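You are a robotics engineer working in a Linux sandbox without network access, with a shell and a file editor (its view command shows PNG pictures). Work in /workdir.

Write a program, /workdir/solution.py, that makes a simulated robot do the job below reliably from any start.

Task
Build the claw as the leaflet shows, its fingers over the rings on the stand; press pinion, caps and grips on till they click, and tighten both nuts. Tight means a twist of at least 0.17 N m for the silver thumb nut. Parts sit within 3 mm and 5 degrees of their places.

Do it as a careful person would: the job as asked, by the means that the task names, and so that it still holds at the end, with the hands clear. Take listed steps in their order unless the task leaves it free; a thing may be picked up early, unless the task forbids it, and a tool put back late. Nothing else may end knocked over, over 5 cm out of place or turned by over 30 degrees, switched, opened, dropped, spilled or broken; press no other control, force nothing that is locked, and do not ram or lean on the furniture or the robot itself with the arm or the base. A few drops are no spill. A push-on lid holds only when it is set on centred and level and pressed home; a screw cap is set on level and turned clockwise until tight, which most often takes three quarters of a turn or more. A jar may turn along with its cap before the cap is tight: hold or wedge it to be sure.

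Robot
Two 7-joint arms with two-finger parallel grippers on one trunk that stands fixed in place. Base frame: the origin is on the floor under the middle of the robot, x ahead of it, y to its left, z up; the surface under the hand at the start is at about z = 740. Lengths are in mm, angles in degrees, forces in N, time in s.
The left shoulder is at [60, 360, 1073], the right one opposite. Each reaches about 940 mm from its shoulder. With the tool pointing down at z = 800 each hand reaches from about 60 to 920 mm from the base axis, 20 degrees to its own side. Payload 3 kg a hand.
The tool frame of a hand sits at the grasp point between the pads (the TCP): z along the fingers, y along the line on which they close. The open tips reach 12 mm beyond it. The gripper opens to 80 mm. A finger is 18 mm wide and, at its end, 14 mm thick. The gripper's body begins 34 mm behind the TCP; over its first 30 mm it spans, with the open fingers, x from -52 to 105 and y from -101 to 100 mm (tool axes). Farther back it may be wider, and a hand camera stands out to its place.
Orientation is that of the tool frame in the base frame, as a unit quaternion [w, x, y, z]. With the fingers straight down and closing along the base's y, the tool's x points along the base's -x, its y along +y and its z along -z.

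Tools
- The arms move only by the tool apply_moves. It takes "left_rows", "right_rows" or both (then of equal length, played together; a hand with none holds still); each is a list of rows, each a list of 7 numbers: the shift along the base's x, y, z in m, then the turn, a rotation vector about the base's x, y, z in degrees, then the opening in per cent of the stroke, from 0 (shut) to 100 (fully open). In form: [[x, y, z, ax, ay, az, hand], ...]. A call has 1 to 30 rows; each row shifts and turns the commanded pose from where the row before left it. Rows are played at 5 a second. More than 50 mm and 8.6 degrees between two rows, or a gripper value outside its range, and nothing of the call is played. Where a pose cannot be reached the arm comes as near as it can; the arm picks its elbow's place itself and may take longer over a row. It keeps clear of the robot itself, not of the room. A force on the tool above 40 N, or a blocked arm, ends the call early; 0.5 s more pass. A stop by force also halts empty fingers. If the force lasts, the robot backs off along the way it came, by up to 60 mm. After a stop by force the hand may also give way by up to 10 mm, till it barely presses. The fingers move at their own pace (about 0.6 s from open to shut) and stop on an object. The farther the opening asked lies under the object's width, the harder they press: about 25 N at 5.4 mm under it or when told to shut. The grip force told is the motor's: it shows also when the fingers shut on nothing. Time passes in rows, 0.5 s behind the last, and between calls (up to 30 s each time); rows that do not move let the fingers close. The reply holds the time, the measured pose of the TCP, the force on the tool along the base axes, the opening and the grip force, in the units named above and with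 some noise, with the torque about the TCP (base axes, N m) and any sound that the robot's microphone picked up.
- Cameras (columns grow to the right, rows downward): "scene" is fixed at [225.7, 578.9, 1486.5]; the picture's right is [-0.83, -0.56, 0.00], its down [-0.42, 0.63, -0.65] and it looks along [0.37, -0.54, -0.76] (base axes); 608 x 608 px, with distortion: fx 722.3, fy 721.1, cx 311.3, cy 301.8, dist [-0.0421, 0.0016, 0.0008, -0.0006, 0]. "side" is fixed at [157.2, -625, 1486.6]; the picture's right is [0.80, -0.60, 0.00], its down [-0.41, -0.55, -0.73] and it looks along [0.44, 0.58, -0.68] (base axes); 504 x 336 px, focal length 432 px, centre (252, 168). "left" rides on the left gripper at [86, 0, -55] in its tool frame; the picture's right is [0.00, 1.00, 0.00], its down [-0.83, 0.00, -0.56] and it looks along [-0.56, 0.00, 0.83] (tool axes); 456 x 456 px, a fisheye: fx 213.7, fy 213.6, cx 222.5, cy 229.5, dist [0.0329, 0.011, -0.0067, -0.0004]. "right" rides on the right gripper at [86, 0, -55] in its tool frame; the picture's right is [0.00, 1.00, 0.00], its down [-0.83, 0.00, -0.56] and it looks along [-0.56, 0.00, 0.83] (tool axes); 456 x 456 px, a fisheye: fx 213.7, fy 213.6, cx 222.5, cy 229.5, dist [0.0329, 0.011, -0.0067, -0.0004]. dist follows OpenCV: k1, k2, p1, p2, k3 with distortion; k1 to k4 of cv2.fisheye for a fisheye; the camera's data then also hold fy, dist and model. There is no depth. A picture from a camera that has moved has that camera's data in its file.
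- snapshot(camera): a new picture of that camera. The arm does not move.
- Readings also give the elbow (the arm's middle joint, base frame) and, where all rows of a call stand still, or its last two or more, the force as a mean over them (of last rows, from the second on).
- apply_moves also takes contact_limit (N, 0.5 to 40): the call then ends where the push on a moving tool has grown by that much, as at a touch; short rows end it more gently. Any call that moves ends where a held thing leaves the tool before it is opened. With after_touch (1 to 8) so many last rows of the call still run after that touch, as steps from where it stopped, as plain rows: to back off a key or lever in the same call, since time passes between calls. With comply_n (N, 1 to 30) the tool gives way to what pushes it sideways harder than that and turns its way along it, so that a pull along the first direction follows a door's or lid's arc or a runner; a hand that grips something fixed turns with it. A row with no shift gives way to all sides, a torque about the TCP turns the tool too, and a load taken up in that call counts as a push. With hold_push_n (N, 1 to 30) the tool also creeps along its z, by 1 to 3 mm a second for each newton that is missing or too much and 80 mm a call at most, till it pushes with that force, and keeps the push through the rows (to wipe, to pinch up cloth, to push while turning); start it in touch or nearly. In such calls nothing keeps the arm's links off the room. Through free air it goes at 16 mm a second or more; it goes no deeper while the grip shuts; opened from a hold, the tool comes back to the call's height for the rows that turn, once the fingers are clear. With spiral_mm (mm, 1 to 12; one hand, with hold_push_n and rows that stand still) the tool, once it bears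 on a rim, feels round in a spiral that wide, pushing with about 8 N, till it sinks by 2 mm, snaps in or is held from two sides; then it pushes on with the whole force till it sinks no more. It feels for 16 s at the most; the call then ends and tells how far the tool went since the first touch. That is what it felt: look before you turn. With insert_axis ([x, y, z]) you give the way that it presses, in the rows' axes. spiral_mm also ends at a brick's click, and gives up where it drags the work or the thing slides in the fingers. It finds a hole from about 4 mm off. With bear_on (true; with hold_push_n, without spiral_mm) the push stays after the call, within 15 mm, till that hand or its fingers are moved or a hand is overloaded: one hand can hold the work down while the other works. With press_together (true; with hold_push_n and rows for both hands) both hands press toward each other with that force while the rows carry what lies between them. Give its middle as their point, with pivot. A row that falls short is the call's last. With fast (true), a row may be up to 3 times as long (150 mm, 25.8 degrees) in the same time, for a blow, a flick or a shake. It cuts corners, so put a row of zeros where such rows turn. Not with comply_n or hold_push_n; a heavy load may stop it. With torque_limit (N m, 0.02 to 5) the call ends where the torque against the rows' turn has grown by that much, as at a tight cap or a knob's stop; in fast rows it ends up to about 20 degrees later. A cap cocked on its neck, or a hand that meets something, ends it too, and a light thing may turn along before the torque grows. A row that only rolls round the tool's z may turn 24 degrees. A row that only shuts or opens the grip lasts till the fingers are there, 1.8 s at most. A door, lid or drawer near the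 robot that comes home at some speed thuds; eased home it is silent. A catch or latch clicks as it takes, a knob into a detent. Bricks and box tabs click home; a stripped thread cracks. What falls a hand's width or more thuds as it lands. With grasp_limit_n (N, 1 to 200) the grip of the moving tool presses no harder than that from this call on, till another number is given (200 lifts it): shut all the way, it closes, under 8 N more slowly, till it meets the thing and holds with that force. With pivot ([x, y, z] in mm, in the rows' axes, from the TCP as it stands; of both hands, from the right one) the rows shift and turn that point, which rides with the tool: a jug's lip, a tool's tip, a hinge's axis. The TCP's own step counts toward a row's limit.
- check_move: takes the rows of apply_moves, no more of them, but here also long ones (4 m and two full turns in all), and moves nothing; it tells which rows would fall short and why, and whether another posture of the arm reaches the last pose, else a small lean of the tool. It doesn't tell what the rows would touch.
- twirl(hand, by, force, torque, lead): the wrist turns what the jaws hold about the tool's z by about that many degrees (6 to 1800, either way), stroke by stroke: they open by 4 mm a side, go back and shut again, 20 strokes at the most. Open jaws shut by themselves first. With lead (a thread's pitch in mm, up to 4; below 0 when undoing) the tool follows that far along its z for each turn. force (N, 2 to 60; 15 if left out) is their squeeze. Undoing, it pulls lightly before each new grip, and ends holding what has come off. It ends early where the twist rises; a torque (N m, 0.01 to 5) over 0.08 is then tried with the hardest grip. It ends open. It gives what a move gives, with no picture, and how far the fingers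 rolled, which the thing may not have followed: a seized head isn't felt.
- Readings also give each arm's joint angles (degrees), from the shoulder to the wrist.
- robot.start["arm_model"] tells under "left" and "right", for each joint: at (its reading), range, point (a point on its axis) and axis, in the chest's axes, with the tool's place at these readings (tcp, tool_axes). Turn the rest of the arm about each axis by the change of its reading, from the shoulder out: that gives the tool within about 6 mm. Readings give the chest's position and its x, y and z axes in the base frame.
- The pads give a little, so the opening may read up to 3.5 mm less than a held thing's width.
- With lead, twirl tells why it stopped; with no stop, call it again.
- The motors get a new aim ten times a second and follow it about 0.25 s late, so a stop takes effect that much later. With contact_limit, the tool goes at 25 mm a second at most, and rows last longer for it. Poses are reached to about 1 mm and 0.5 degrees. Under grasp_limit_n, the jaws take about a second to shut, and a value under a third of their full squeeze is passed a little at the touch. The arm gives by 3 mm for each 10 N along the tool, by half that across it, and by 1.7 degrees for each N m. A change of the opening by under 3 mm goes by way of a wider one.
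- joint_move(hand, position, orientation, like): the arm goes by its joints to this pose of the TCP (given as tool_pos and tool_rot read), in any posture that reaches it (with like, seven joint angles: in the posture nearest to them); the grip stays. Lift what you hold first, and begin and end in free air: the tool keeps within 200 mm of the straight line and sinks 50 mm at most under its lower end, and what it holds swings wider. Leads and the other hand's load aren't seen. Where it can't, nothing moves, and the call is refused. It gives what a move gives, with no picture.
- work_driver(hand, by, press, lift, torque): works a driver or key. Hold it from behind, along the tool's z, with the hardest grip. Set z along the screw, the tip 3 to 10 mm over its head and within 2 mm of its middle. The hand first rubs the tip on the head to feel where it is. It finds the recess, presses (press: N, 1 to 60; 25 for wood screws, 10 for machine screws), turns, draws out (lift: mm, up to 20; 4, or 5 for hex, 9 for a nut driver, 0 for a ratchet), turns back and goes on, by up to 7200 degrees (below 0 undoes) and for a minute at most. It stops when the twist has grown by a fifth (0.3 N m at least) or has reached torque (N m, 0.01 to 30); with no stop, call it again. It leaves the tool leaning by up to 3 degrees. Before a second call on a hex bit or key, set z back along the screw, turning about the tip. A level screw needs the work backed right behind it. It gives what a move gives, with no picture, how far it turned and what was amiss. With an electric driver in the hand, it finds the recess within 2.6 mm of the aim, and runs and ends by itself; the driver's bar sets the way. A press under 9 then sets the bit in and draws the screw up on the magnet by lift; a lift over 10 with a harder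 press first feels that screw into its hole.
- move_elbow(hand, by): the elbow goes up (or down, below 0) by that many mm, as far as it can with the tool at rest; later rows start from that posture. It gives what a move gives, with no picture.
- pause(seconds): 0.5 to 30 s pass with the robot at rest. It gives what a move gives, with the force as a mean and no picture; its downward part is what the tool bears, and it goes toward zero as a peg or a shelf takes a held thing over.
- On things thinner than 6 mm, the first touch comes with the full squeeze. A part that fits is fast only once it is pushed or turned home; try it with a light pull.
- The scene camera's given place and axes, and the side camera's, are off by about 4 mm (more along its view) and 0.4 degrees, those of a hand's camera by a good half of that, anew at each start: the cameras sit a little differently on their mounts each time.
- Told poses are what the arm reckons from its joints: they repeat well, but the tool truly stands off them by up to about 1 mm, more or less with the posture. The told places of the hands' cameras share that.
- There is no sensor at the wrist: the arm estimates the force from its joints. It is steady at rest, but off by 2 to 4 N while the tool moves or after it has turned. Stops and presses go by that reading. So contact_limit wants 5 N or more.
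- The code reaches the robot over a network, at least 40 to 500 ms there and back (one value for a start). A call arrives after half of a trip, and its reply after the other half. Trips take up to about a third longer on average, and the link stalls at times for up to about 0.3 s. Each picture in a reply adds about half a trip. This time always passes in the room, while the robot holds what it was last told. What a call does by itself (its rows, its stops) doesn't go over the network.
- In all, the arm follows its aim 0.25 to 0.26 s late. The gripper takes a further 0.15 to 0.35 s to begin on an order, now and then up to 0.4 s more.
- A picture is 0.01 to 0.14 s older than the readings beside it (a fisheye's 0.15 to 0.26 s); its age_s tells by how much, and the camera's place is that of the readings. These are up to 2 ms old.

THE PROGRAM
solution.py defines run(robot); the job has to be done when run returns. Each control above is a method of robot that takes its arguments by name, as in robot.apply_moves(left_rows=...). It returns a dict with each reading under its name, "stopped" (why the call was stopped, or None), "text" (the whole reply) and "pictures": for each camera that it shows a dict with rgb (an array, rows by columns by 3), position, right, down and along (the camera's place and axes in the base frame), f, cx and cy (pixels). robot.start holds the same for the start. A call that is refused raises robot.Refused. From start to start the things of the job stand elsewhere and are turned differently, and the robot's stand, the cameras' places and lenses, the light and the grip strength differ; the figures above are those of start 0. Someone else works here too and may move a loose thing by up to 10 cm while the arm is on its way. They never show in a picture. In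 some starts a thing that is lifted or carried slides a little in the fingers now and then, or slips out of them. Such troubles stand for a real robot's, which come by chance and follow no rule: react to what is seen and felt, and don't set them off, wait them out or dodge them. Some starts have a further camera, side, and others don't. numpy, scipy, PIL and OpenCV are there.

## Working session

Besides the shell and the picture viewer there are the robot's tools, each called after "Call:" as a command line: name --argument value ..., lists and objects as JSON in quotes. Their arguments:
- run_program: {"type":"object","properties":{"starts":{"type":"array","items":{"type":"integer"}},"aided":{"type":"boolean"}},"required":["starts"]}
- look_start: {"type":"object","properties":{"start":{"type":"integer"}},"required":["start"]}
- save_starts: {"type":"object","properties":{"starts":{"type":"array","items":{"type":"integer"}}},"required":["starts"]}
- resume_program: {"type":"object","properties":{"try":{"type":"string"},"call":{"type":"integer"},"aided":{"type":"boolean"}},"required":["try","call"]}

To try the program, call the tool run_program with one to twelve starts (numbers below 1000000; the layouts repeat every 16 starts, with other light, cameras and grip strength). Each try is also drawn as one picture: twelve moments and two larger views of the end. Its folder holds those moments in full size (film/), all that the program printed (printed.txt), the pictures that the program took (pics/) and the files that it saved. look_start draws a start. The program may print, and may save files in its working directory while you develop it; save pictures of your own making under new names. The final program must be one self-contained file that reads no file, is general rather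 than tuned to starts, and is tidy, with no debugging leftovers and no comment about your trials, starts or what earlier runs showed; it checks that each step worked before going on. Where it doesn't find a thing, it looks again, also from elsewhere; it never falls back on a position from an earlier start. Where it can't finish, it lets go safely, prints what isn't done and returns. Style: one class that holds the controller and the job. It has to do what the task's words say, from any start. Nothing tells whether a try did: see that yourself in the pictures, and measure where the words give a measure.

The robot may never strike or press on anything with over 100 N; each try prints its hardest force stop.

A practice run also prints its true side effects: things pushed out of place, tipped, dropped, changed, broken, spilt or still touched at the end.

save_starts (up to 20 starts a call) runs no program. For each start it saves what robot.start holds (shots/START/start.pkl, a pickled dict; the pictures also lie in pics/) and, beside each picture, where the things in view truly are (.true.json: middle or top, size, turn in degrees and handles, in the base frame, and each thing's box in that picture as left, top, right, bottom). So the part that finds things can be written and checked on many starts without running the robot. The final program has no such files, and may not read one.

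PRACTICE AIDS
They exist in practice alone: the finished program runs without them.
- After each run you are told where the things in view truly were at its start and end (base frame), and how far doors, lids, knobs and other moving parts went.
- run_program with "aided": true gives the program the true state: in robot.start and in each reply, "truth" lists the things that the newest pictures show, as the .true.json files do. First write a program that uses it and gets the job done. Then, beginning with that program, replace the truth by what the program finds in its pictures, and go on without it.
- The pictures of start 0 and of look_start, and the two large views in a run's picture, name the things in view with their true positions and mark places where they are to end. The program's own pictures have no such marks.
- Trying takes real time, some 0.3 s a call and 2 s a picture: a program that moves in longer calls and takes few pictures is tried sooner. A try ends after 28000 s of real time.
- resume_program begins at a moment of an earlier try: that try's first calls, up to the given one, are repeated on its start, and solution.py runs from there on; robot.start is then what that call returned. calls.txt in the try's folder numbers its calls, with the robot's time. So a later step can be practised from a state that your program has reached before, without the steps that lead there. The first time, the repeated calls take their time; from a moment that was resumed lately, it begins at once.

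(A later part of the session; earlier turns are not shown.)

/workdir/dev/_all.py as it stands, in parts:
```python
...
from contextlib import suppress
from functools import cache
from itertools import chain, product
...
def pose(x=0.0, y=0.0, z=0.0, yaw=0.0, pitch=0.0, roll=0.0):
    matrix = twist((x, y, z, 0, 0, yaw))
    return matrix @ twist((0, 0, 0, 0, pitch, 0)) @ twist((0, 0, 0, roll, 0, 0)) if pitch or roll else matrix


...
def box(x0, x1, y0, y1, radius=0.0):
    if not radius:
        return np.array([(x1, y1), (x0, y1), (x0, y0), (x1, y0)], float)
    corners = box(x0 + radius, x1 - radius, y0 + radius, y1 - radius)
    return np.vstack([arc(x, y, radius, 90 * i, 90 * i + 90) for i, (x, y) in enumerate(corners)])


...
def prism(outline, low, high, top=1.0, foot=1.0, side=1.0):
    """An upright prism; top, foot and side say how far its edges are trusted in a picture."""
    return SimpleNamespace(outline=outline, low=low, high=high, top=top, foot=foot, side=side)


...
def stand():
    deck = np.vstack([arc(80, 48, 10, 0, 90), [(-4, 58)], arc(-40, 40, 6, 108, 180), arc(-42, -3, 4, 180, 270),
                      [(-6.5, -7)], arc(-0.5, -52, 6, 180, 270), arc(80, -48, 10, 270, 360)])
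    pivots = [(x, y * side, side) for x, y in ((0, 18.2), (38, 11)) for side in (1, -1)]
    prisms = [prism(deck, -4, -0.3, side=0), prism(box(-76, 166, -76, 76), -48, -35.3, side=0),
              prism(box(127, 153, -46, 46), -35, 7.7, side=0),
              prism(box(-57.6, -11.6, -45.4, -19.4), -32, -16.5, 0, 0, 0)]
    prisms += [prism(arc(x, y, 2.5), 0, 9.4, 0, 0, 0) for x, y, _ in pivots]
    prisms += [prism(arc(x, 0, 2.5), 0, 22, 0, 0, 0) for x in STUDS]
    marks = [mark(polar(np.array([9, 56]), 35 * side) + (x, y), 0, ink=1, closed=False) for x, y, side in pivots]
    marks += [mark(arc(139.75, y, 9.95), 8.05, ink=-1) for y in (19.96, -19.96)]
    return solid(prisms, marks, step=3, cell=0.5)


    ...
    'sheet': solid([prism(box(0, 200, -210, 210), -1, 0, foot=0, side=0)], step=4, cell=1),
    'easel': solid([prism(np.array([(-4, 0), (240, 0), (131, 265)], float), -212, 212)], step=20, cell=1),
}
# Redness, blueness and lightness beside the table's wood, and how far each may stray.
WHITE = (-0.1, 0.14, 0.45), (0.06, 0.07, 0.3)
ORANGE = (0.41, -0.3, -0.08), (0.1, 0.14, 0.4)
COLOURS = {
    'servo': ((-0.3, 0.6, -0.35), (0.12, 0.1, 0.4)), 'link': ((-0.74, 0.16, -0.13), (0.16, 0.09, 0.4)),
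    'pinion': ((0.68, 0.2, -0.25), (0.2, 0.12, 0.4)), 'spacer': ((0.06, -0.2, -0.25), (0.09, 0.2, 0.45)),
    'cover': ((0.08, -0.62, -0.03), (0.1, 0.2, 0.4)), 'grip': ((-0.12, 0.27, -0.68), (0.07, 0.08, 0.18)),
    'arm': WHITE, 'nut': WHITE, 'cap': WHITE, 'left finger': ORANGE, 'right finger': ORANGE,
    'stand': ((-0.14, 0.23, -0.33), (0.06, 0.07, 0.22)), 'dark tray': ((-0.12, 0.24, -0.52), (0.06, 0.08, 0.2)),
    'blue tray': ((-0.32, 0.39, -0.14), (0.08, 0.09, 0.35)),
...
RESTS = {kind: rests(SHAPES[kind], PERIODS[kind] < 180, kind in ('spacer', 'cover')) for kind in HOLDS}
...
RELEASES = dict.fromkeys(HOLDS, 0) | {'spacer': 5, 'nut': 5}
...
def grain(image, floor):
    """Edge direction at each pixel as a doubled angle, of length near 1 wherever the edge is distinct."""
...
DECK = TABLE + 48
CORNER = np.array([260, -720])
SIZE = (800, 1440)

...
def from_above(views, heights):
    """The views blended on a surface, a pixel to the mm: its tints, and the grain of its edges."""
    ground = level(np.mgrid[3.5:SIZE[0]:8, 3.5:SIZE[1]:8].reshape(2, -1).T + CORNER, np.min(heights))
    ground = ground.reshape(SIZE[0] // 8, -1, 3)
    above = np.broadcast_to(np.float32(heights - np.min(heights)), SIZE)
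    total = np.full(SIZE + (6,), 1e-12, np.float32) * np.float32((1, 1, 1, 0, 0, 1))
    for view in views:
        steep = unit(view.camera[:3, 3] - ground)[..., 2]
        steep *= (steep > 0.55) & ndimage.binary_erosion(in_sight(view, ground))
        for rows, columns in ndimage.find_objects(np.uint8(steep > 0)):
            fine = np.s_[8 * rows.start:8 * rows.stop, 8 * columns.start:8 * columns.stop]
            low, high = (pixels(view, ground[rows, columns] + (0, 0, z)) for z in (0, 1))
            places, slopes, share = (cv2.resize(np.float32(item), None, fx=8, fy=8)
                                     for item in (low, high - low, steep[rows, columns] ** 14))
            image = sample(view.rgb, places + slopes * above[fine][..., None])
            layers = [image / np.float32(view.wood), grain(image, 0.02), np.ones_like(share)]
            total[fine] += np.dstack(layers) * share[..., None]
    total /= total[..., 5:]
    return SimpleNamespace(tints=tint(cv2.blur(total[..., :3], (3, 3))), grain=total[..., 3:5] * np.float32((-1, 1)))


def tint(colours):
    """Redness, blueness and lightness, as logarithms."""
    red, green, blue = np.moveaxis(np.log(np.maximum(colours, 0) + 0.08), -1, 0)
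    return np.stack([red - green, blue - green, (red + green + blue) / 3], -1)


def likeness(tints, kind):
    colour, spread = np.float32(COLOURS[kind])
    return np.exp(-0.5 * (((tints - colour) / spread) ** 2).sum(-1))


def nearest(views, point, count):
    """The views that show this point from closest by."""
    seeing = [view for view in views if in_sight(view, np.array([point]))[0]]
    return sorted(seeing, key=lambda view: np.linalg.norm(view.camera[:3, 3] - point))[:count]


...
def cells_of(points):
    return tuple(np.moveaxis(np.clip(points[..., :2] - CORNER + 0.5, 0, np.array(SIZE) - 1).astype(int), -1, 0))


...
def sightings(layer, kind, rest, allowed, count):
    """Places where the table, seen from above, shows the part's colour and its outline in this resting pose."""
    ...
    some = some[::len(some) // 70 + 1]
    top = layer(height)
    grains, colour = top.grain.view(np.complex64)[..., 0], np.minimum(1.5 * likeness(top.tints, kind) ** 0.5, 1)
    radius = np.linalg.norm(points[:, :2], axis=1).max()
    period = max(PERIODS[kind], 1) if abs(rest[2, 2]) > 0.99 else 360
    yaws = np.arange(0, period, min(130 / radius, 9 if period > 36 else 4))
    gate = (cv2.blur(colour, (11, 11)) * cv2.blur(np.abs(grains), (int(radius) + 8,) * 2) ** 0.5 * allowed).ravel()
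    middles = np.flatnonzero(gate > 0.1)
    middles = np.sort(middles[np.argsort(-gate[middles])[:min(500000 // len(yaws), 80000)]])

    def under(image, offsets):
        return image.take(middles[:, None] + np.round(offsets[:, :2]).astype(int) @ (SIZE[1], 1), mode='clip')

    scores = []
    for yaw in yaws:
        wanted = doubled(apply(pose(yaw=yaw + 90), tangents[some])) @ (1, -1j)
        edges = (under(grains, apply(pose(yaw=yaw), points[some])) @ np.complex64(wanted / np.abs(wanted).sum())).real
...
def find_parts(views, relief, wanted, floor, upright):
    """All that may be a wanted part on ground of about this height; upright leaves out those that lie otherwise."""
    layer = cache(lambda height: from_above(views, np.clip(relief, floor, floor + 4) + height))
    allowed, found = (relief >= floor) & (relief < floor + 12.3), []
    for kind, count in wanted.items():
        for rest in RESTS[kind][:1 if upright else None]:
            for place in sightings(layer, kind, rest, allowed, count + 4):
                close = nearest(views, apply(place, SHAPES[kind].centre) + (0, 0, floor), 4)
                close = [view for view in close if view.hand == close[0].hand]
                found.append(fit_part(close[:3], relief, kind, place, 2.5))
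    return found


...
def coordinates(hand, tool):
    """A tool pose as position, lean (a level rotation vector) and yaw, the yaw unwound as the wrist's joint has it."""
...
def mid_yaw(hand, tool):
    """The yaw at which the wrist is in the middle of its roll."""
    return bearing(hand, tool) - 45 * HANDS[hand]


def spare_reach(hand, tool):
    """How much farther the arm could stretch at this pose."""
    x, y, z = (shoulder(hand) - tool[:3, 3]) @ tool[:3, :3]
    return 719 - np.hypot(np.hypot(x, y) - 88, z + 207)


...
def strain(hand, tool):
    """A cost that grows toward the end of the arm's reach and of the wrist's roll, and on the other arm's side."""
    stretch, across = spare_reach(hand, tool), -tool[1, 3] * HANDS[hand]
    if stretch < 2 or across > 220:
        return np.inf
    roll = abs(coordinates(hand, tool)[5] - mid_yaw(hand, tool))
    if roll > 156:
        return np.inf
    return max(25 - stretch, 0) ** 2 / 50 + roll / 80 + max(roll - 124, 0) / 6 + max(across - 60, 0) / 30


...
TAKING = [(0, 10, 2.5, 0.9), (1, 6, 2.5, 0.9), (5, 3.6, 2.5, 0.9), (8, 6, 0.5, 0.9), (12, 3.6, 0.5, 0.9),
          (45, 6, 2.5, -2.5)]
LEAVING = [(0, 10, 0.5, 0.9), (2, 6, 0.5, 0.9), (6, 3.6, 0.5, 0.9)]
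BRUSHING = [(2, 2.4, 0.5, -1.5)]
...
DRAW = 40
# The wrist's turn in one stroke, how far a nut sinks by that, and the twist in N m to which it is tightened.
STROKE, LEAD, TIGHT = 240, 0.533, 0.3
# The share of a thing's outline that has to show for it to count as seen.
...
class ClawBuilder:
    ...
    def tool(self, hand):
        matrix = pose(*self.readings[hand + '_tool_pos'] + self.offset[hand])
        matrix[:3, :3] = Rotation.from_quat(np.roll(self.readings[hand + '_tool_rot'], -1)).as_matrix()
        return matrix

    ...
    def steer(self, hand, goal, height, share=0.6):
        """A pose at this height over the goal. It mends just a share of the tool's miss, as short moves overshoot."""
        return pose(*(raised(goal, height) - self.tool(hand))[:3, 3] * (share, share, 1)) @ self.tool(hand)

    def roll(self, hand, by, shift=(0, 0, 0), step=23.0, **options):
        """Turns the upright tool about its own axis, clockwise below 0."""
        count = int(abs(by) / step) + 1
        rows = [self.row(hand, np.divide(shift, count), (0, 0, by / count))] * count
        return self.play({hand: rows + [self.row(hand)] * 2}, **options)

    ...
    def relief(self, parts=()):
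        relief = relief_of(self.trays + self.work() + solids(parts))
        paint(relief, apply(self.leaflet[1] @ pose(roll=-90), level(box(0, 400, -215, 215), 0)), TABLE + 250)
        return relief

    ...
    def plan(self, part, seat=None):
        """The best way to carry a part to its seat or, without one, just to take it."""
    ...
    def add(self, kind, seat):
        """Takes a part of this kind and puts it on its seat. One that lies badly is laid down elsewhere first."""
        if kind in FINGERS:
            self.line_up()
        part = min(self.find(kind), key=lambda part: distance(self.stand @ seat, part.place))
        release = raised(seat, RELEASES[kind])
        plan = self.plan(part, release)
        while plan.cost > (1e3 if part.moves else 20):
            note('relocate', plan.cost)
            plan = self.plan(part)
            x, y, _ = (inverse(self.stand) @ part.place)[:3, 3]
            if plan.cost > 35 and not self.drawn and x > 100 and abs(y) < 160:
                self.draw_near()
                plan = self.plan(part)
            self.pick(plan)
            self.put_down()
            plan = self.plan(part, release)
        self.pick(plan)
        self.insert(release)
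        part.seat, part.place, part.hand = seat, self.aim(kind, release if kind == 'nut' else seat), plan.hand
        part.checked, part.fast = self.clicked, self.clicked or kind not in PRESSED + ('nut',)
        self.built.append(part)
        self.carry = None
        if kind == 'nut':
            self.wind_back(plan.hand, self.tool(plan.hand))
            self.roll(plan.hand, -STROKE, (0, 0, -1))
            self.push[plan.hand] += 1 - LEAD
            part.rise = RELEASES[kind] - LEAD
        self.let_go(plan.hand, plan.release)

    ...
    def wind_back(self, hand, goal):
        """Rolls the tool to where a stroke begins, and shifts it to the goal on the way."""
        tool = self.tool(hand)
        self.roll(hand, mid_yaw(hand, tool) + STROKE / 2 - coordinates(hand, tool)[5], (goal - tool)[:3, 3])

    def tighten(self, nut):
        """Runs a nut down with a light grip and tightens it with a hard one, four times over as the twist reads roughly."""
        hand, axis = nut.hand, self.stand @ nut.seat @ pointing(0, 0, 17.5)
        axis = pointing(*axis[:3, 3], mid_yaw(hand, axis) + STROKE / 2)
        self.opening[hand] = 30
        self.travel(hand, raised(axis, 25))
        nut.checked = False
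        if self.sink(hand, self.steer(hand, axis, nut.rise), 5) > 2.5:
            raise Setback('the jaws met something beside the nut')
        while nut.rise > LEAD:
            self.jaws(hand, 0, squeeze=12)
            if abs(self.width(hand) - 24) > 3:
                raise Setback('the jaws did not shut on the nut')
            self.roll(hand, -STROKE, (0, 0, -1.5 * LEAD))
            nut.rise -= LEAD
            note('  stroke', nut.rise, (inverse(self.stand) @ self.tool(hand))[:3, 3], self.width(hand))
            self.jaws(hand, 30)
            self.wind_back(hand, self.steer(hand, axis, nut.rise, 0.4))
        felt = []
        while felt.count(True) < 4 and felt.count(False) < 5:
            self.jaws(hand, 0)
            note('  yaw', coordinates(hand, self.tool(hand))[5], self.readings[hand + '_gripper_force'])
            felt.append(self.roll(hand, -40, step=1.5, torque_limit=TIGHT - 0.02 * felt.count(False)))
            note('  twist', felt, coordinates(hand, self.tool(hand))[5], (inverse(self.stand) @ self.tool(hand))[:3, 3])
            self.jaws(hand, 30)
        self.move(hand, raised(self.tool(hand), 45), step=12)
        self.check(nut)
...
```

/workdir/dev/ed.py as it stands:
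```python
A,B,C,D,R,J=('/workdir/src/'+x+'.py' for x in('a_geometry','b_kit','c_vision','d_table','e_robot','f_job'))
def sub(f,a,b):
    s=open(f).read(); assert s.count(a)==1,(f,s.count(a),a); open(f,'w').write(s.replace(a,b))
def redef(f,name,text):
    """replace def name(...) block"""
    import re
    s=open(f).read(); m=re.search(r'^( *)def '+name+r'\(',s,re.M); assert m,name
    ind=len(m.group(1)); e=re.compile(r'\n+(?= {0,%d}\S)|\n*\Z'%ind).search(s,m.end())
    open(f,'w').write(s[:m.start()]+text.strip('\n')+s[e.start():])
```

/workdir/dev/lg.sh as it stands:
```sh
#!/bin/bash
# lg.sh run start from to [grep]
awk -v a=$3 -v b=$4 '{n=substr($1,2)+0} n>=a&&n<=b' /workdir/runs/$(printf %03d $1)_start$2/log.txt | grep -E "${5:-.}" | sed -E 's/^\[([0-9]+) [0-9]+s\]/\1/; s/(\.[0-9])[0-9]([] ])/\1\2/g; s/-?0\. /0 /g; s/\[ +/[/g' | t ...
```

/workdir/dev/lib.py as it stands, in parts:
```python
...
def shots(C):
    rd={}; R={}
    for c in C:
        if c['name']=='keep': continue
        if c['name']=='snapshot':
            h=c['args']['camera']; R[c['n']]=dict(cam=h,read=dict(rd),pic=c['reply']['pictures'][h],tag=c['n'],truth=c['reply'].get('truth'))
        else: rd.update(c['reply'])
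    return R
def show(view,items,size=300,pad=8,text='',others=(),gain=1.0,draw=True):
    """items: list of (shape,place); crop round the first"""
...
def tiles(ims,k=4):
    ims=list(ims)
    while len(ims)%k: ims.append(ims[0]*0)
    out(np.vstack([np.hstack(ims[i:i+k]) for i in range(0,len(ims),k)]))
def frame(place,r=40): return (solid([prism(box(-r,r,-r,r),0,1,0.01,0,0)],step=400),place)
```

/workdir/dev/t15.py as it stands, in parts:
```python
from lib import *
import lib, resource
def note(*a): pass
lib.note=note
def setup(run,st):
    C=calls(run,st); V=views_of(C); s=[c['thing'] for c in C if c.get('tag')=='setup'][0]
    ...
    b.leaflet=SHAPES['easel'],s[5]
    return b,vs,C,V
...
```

View /workdir/v/a.png

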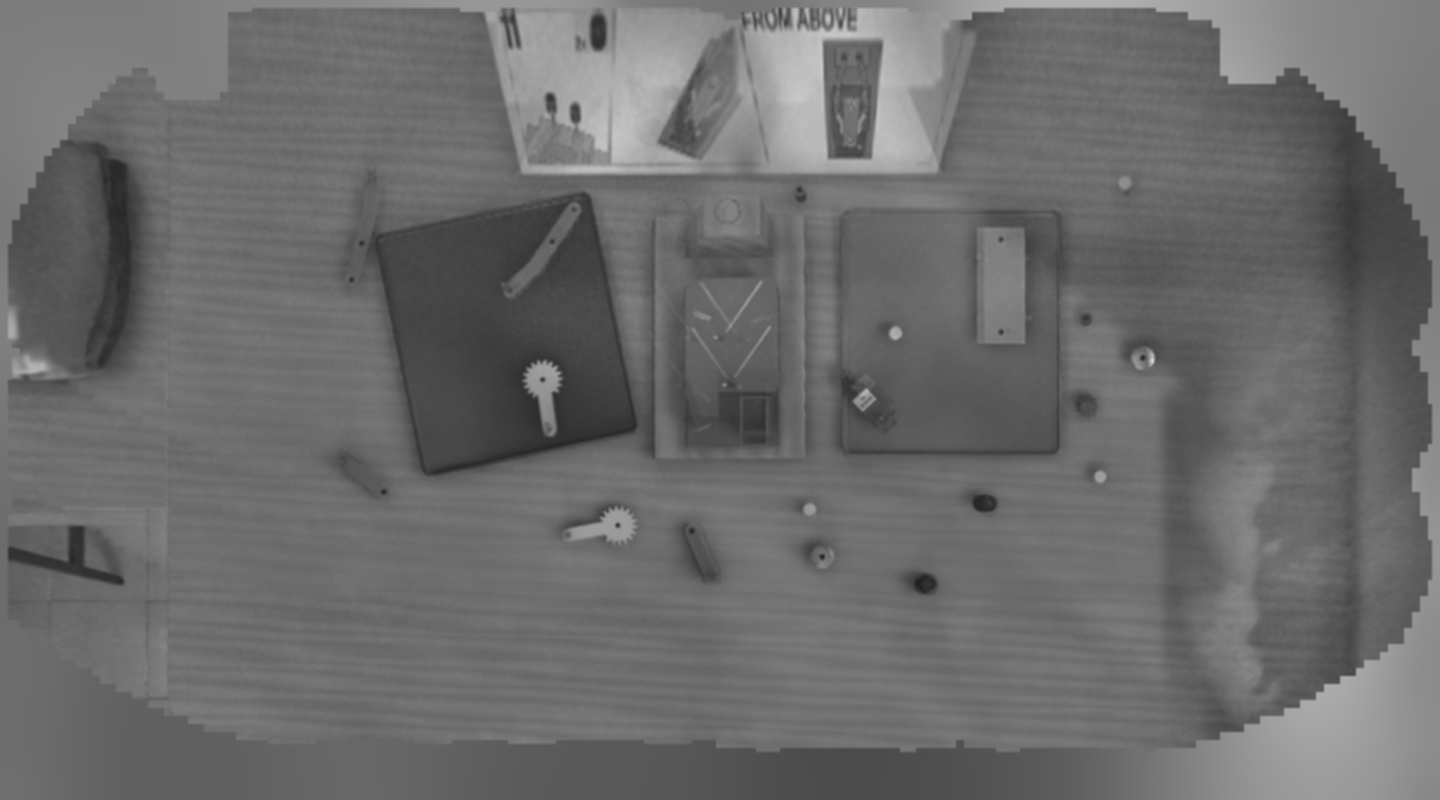

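```bash
cd /workdir/dev && rm -rf src_v3 && cp -r ../src src_v3 && cat > e.py <<'EOF'
from ed import *
# colours, mosaic
sub(B,"WHITE = (-0.1, 0.14, 0.45), (0.06, 0.07, 0.3)","WHITE = (-0.1, 0.15, 0.35), (0.06, 0.07, 0.25)")
sub(B,"'stand': ((-0.14, 0.23, -0.33), (0.06, 0.07, 0.22)), 'dark tray': ((-0.12, 0.24, -0.52)","'stand': ((-0.14, 0.23, -0.08), (0.06, 0.07, 0.22)), 'dark tray': ((-0.12, 0.24, -0.5)")
sub(B,"'pinion': ((0.68, 0.2, -0.25)","'pinion': ((0.62, 0.2, -0.3)")
sub(B,"'link': ((-0.74, 0.16, -0.13)","'link': ((-0.7, 0.16, -0.15)")
sub(B,"'servo': ((-0.3, 0.6, -0.35), (0.12, 0.1, 0.4))","'servo': ((-0.3, 0.58, -0.32), (0.12, 0.1, 0.4))")
sub(D,"CORNER = np.array([260, -720])\nSIZE = (800, 1440)","CORNER = np.array([260, -624])\nSIZE = (800, 1248)")
sub(D,"""    return SimpleNamespace(tints=tint(cv2.blur(total[..., :3], (3, 3))), grain=total[..., 3:5] * np.float32((-1, 1)))
""","""    tints = tint(cv2.blur(total[..., :3], (3, 3)))
    tints[..., 2] -= lighting(tints)
    return SimpleNamespace(tints=tints, grain=total[..., 3:5] * np.float32((-1, 1)))


def lighting(tints):
    \"\"\"The lightness of the wood round each pixel.\"\"\"
    coarse = tints[4::8, 4::8]
    wood = np.float32((np.abs(coarse[..., :2]) < (0.05, 0.07)).all(-1) & coarse[..., :2].any(-1))
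    light, weight = (cv2.GaussianBlur(layer, (0, 0), 6) for layer in (coarse[..., 2] * wood, wood))
    return cv2.resize(light / (weight + 1e-3), None, fx=8, fy=8)
""")
sub(A,"from functools import cache","from functools import lru_cache")
sub(D,"layer = cache(lambda","layer = lru_cache(2)(lambda")
sub(D,"min(500000 // len(yaws), 80000)","min(500000 // len(yaws), 30000)")
# planner
sub(R,""",
          (45, 6, 2.5, -2.5)]""","]")
sub(B,"float), -212, 212)]","float), -209.5, 209.5)]")
sub(B,"""              prism(box(127, 153, -46, 46), -35, 7.7, side=0),
""","""              prism(box(127, 153, -46, 46), -35, 7.7, side=0), prism(deck, -35, -4, 0, 0, 0),
""")
# nut
sub(J,"""# The wrist's turn in one stroke, how far a nut sinks by that, and the twist in N m to which it is tightened.
STROKE, LEAD, TIGHT = 240, 0.533, 0.3""","""# The wrist's turn in one stroke, how far a nut sinks for each degree, and the twist in N m to which it is tightened.
STROKE, LEAD, TIGHT = 240, 0.8 / 360, 0.3""")
sub(J,"""            self.wind_back(plan.hand, self.tool(plan.hand))
            self.roll(plan.hand, -STROKE, (0, 0, -1))
            self.push[plan.hand] += 1 - LEAD
            part.rise = RELEASES[kind] - LEAD
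""","""            turn = np.clip(wrist_roll(plan.hand, self.tool(plan.hand)) + 150, 0, 90)
            part.rise = RELEASES[kind] - LEAD * turn
            self.roll(plan.hand, -turn, step=8)
""")
redef(J,'wind_back','@@'); sub(J,"@@\n\n","")
sub(J,"""        while nut.rise > LEAD:
""","""        while nut.rise > 0.25:
""")
sub(J,"""            self.roll(hand, -STROKE, (0, 0, -1.5 * LEAD))
            nut.rise -= LEAD
""","""            turn = min((nut.rise - 0.2) / LEAD, STROKE)
            self.roll(hand, -turn, (0, 0, -1.5 * LEAD * turn))
            nut.rise -= LEAD * turn
""")
sub(J,"""            self.wind_back(hand, self.steer(hand, axis, nut.rise, 0.4))
""","""            shift = (self.steer(hand, axis, nut.rise, 0.4) - self.tool(hand))[:3, 3]
            self.roll(hand, STROKE / 2 - wrist_roll(hand, self.tool(hand)), shift)
""")
sub(R,"""def spare_reach(""","""def wrist_roll(hand, tool):
    return coordinates(hand, tool)[5] - mid_yaw(hand, tool)


def spare_reach(""")
sub(R,"roll = abs(coordinates(hand, tool)[5] - mid_yaw(hand, tool))","roll = abs(wrist_roll(hand, tool))")
EOF
python e.py; rm /tmp/state_*; timeout 580 python t15.py 15; python t12.py | head -5
```

```text
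34 19 19s low: | extra: cap 633,327 0.24/0.24 servo 568,-102 0.17/0.15 nut 590,320 0.16/0.16
35 19 21s low: | extra: link 736,553 0.32/0.25 grip 561,64 0.25/0.24 cap 616,186 0.22/0.22 grip 565,204 0.21/0.20 nut 568,183 0.21/0.20 arm 1032,162 0.18/0.15 cap 640,621 0.20/0.20 link 803,551 0.27/0.16 spacer 804,-74 0.16/0.16
36 19 20s low: | extra: link 721,553 0.31/0.29 cap 596,365 0.33/0.33 grip 561,63 0.22/0.22 nut 624,351 0.20/0.19 grip 788,60 0.19/0.16 spacer 444,497 0.17/0.17
37 19 20s low: pinion 862,-240 0.35/0.35 servo 574,-91 0.19/0.19 | extra: cap 646,445 0.29/0.28 arm 853,-97 0.22/0.21 cap 585,-297 0.27/0.26 servo 628,-92 0.16/0.16 arm 942,-157 0.18/0.15 grip 561,363 0.22/0.18 nut 668,407 0.18/0.17 grip 562,159 0.20/0.16
38 19 19s low: | extra: cap 634,262 0.30/0.30 servo 779,-158 0.27/0.21 arm 855,-95 0.16/0.15 grip 561,159 0.22/0.18 grip 561,363 0.22/0.18 spacer 474,593 0.18/0.17 nut 585,261 0.16/0.16
39 19 17s low: nut 810,-221 0.30/0.29 | extra: servo 731,-202 0.24/0.23 cap 590,256 0.26/0.26 cap 624,484 0.22/0.22 grip 560,163 0.22/0.19 grip 553,366 0.21/0.17 spacer 445,594 0.19/0.19 spacer 790,50 0.17/0.17
40 19 16s low: | extra: arm 883,-86 0.23/0.21 servo 657,-96 0.20/0.20 nut 533,410 0.24/0.24 grip 618,363 0.20/0.20 cap 549,376 0.20/0.20
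41 19 17s low: | extra: grip 636,90 0.24/0.24 cap 526,142 0.26/0.25 arm 892,-165 0.20/0.18 cap 640,171 0.23/0.23 nut 373,561 0.20/0.20 nut 386,-528 0.18/0.18 spacer 794,-92 0.17/0.17 spacer 553,-77 0.17/0.17
43 19 16s low: | extra: link 831,605 0.30/0.24 cap 697,198 0.26/0.26 grip 614,110 0.25/0.25 cap 525,233 0.23/0.23 arm 890,-202 0.18/0.16 servo 753,-332 0.19/0.15 spacer 819,-77 0.16/0.16
45 19 17s low: nut 814,-313 0.35/0.34 | extra: arm 886,111 0.21/0.19 grip 622,363 0.21/0.21 arm 888,-73 0.17/0.16 grip 619,159 0.19/0.19 cap 458,90 0.20/0.20 spacer 818,102 0.21/0.21 spacer 847,101 0.18/0.17
46 19 15s low: | extra: cap 459,300 0.30/0.29 cap 513,420 0.22/0.22 servo 781,-204 0.18/0.15 spacer 876,176 0.21/0.21 grip 561,210 0.19/0.17 spacer 795,134 0.18/0.18 nut 535,387 0.16/0.16
47 19 15s low: pinion 713,-114 0.30/0.28 | extra: nut 797,387 0.21/0.21 spacer 800,370 0.24/0.23 spacer 773,396 0.24/0.22 grip 561,160 0.21/0.18 grip 689,329 0.17/0.17
479 MB
stock  740.0
[ 891.41 -291.42  740.  ]
0 0 30r t30 o10/10 0 28r t30 o10/10 [ 891. -291.  760.   24.  -18.   54.] 15 2.5
2 0 32r t30 o10/10 0 30r t30 o10/10 [ 893. -291.  757.   26.  -15.   60.] 6 2.5
0 2 31r t30 o10/10 0 28r t30 o10/10 [ 891. -289.  757.   26.  -15.   60.] 8 2.8
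```

```bash
cd /workdir/dev && for s in 37 41 47; do bash lg.sh 15 $s 30 50 'pick|SETB|found|loose' | cut -c1-90 | head -6; done; bash lg.sh 15 39 265 285 'pick|SETB|found|loose' | cut -c1-90; python - <<'EOF'
from t15 import *
b,vs,C,V=setup(15,37)
S=list(shots(C))
for n in S[:22:2]: print(n,[t['centre'] for t in V(n).truth if 'servo' in t['name']],end='')
P=pose(475,-52,740)
ims=[show(v,[frame(P,50)],size=300,gain=1.3) for v in nearest(vs,P[:3,3]+(0,0,6),4)]
b,vs,C,V=setup(15,39)
P=pose(810,-221,744)
ims+=[show(v,[frame(P,30)],size=300,gain=1.3) for v in nearest(vs,P[:3,3]+(0,0,6),4)]
tiles(ims)
EOF
```

```text
36 found nut [584. -299. 741.] 0.6 0.6 lean 12.04
36 found servo [575. -88. 744.] 0.2 0.2 lean 0.0
36 pick servo right cost 6.7 at [575. -88. 744.] grasp [15.5 0 33. ] tool [0 0 -3.] open 1
39 loose [4.0 2.8 2.7 2.8 7.2 -0.5] 0.1 0.15
43 found servo [472. -48. 740.] 0.5 0.5 lean 0.0
43 SETBACK the servo is not where it was seen
36 found cap [526. 142. 740.] 0.2 0.2 lean 0.0
36 pick servo right cost 8.1 at [654. -150 744.] grasp [15.5 0 33. ] tool [0 0 43.] open 1
39 loose [0.0 0.1 0 0 0 0.0] 0.6 0.56
41 loose [-2.7 -0.0 0 0 0 0.2] 0.0 0.07
46 found servo [662. -214. 744.] 0.5 0.4 lean 0.0
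46 SETBACK the servo is not where it was seen
36 found cap [796. -86. 746.] 0.4 0.4 lean 23.55
36 found pinion [713. -114. 744.] 0.3 0.2 lean 0.0
36 pick servo right cost 7.9 at [386. -170 740.] grasp [15.5 0 33. ] tool [0 0 79.] open 1
39 loose [-0.2 0.1 0 0 0 -0.4] 0.4 0.39
41 loose [-2.1 2. 0 0 0 -0.7] 0.0 0.0
45 found servo [312. -132. 740.] 0.4 0.4 lean 0.0
270 pick nut right cost 13.3 at [810 -221. 741.] grasp [-1.8 -0.6 16.4] tool [0 -15. 180.]
272 loose [0.3 0 0.5 2.4 3.7 0.5 ] 0.7 0.7
274 loose [-0.0 -0.8 0.4 -2.9 -0.2 -0.3] 0.5 0.55
281 pick nut left cost 1.4 at [419. -30 740.] grasp [0 0 16.5] tool [0 0 -90.] open 10 10
284 loose [-1.2 -0.9 0 0 0 0 ] 0.5 0.57
4 [[475.0, -52.0, 758.0]]7 [[475.0, -52.0, 758.0]]10 [[475.0, -52.0, 758.0]]13 [[475.0, -52.0, 758.0]]16 [[475.0, -52.0, 758.0]]19 [[475.0, -52.0, 758.0]]23 [[475.0, -52.0, 758.0]]27 [[475.0, -52.0, 758.0]]33 [[475.0, -52.0, 758.0]]39 [[475.0, -52.0, 758.0]]43 [[475.0, -52.0, 758.0]]
```

View /workdir/v/a.png

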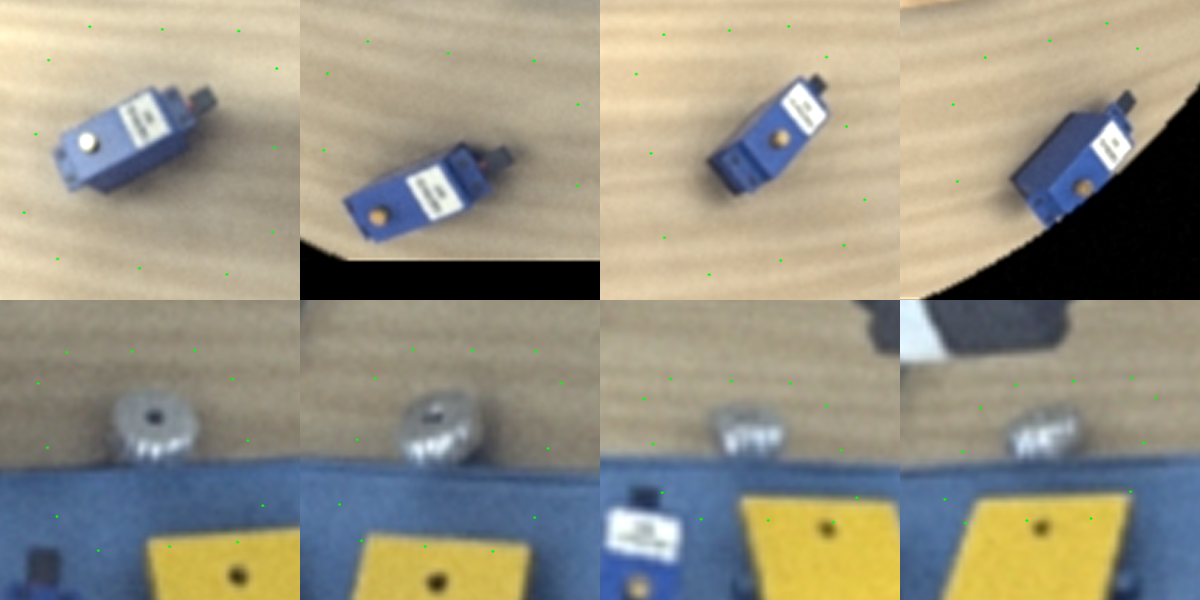

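```bash
cd /workdir/dev && python - <<'EOF'
from t15 import *
b,vs,C,V=setup(15,37)
rel=b.relief(); top=from_above(vs,np.clip(rel,740,744)+30); kind='servo'
grains, colour = top.grain.view(np.complex64)[..., 0], np.minimum(1.5 * likeness(top.tints, kind) ** 0.5, 1)
gate=cv2.blur(colour, (11, 11)) * cv2.blur(np.abs(grains), (36,) * 2) ** 0.5*(rel<752.3)
c=cells_of(np.array([472,-48,0])); print(gate[c],(gate>gate[c]).sum(), top.tints[cells_of(np.array([469,-42,0]))])
w=np.s_[c[0]-60:c[0]+340,c[1]-260:c[1]+60]
out(cv2.resize(np.dstack([np.hstack([colour[w],np.abs(grains[w]),gate[w]*2]).clip(0,1)*255]*3).astype(np.uint8),None,fx=1.3,fy=1.3))
print([p[:2,3] for p in sightings(lambda h:top,kind,RESTS[kind][0],rel<752.3,5)])
EOF
```

```text
0.33090654 4114 [-0.18  0.37 -0.16]
[array([ 568.01, -100.38]), array([ 780.95, -130.38]), array([630.62, -92.01]), array([575.38, -88.97]), array([ 565.95, -140.38])]
```

View /workdir/v/a.png

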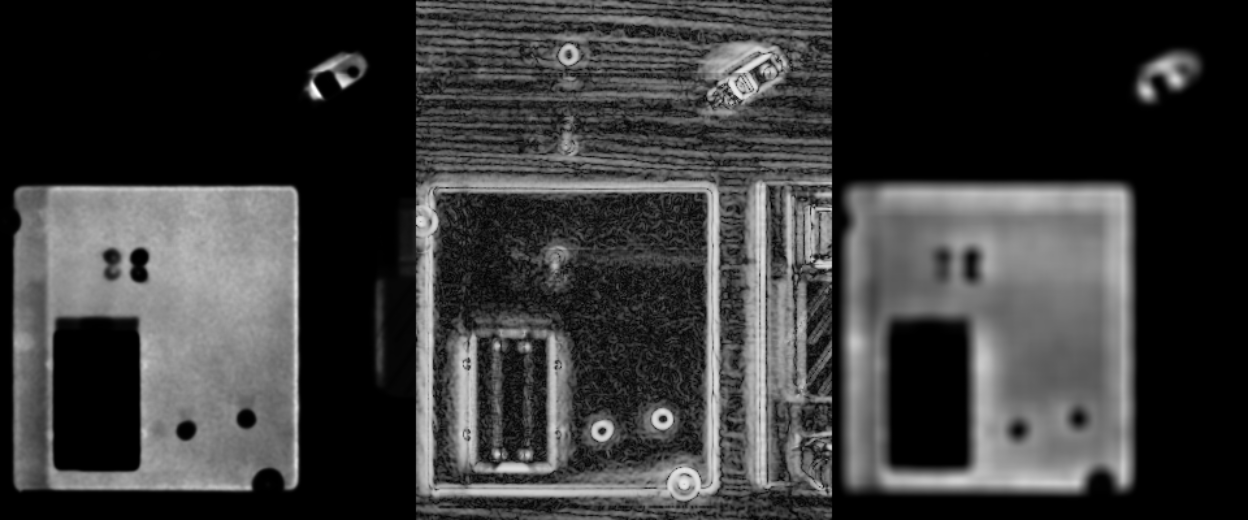

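```bash
cd /workdir && ls . dev src && wc -l src/*.py
```

```text
.:
dev
pics
runs
shots
solution.py
src
start0
v

dev:
_all.py
aid.py
ba.pkl
ba.py
ba2.py
ba3.py
ba4.py
ba5.py
ba6.py
base.py
build.py
cam.py
cl.py
dry.py
e.py
e0.py
e1.py
ed.py
ev.sh
feel.py
ff.pkl
hh.pkl
jt.py
lg.sh
lib.py
mm.pkl
mm6.pkl
n.py
pp.pkl
q.py
src_v1
src_v2
src_v3
standcams.pkl
t1.py
t10.py
t11.py
t12.py
t13.py
t14.py
t15.py
t2.py
t3.py
t4.py
t5.py
t6.py
t7.py
t8.py
t9.py
tl.py
tune.py
wrap.py
x1.py
x2.py
x3.py
x4.py

src:
a_geometry.py
b_kit.py
c_vision.py
d_table.py
e_robot.py
f_job.py
  213 src/a_geometry.py
  169 src/b_kit.py
  224 src/c_vision.py
  238 src/d_table.py
  217 src/e_robot.py
  688 src/f_job.py
 1749 total
```

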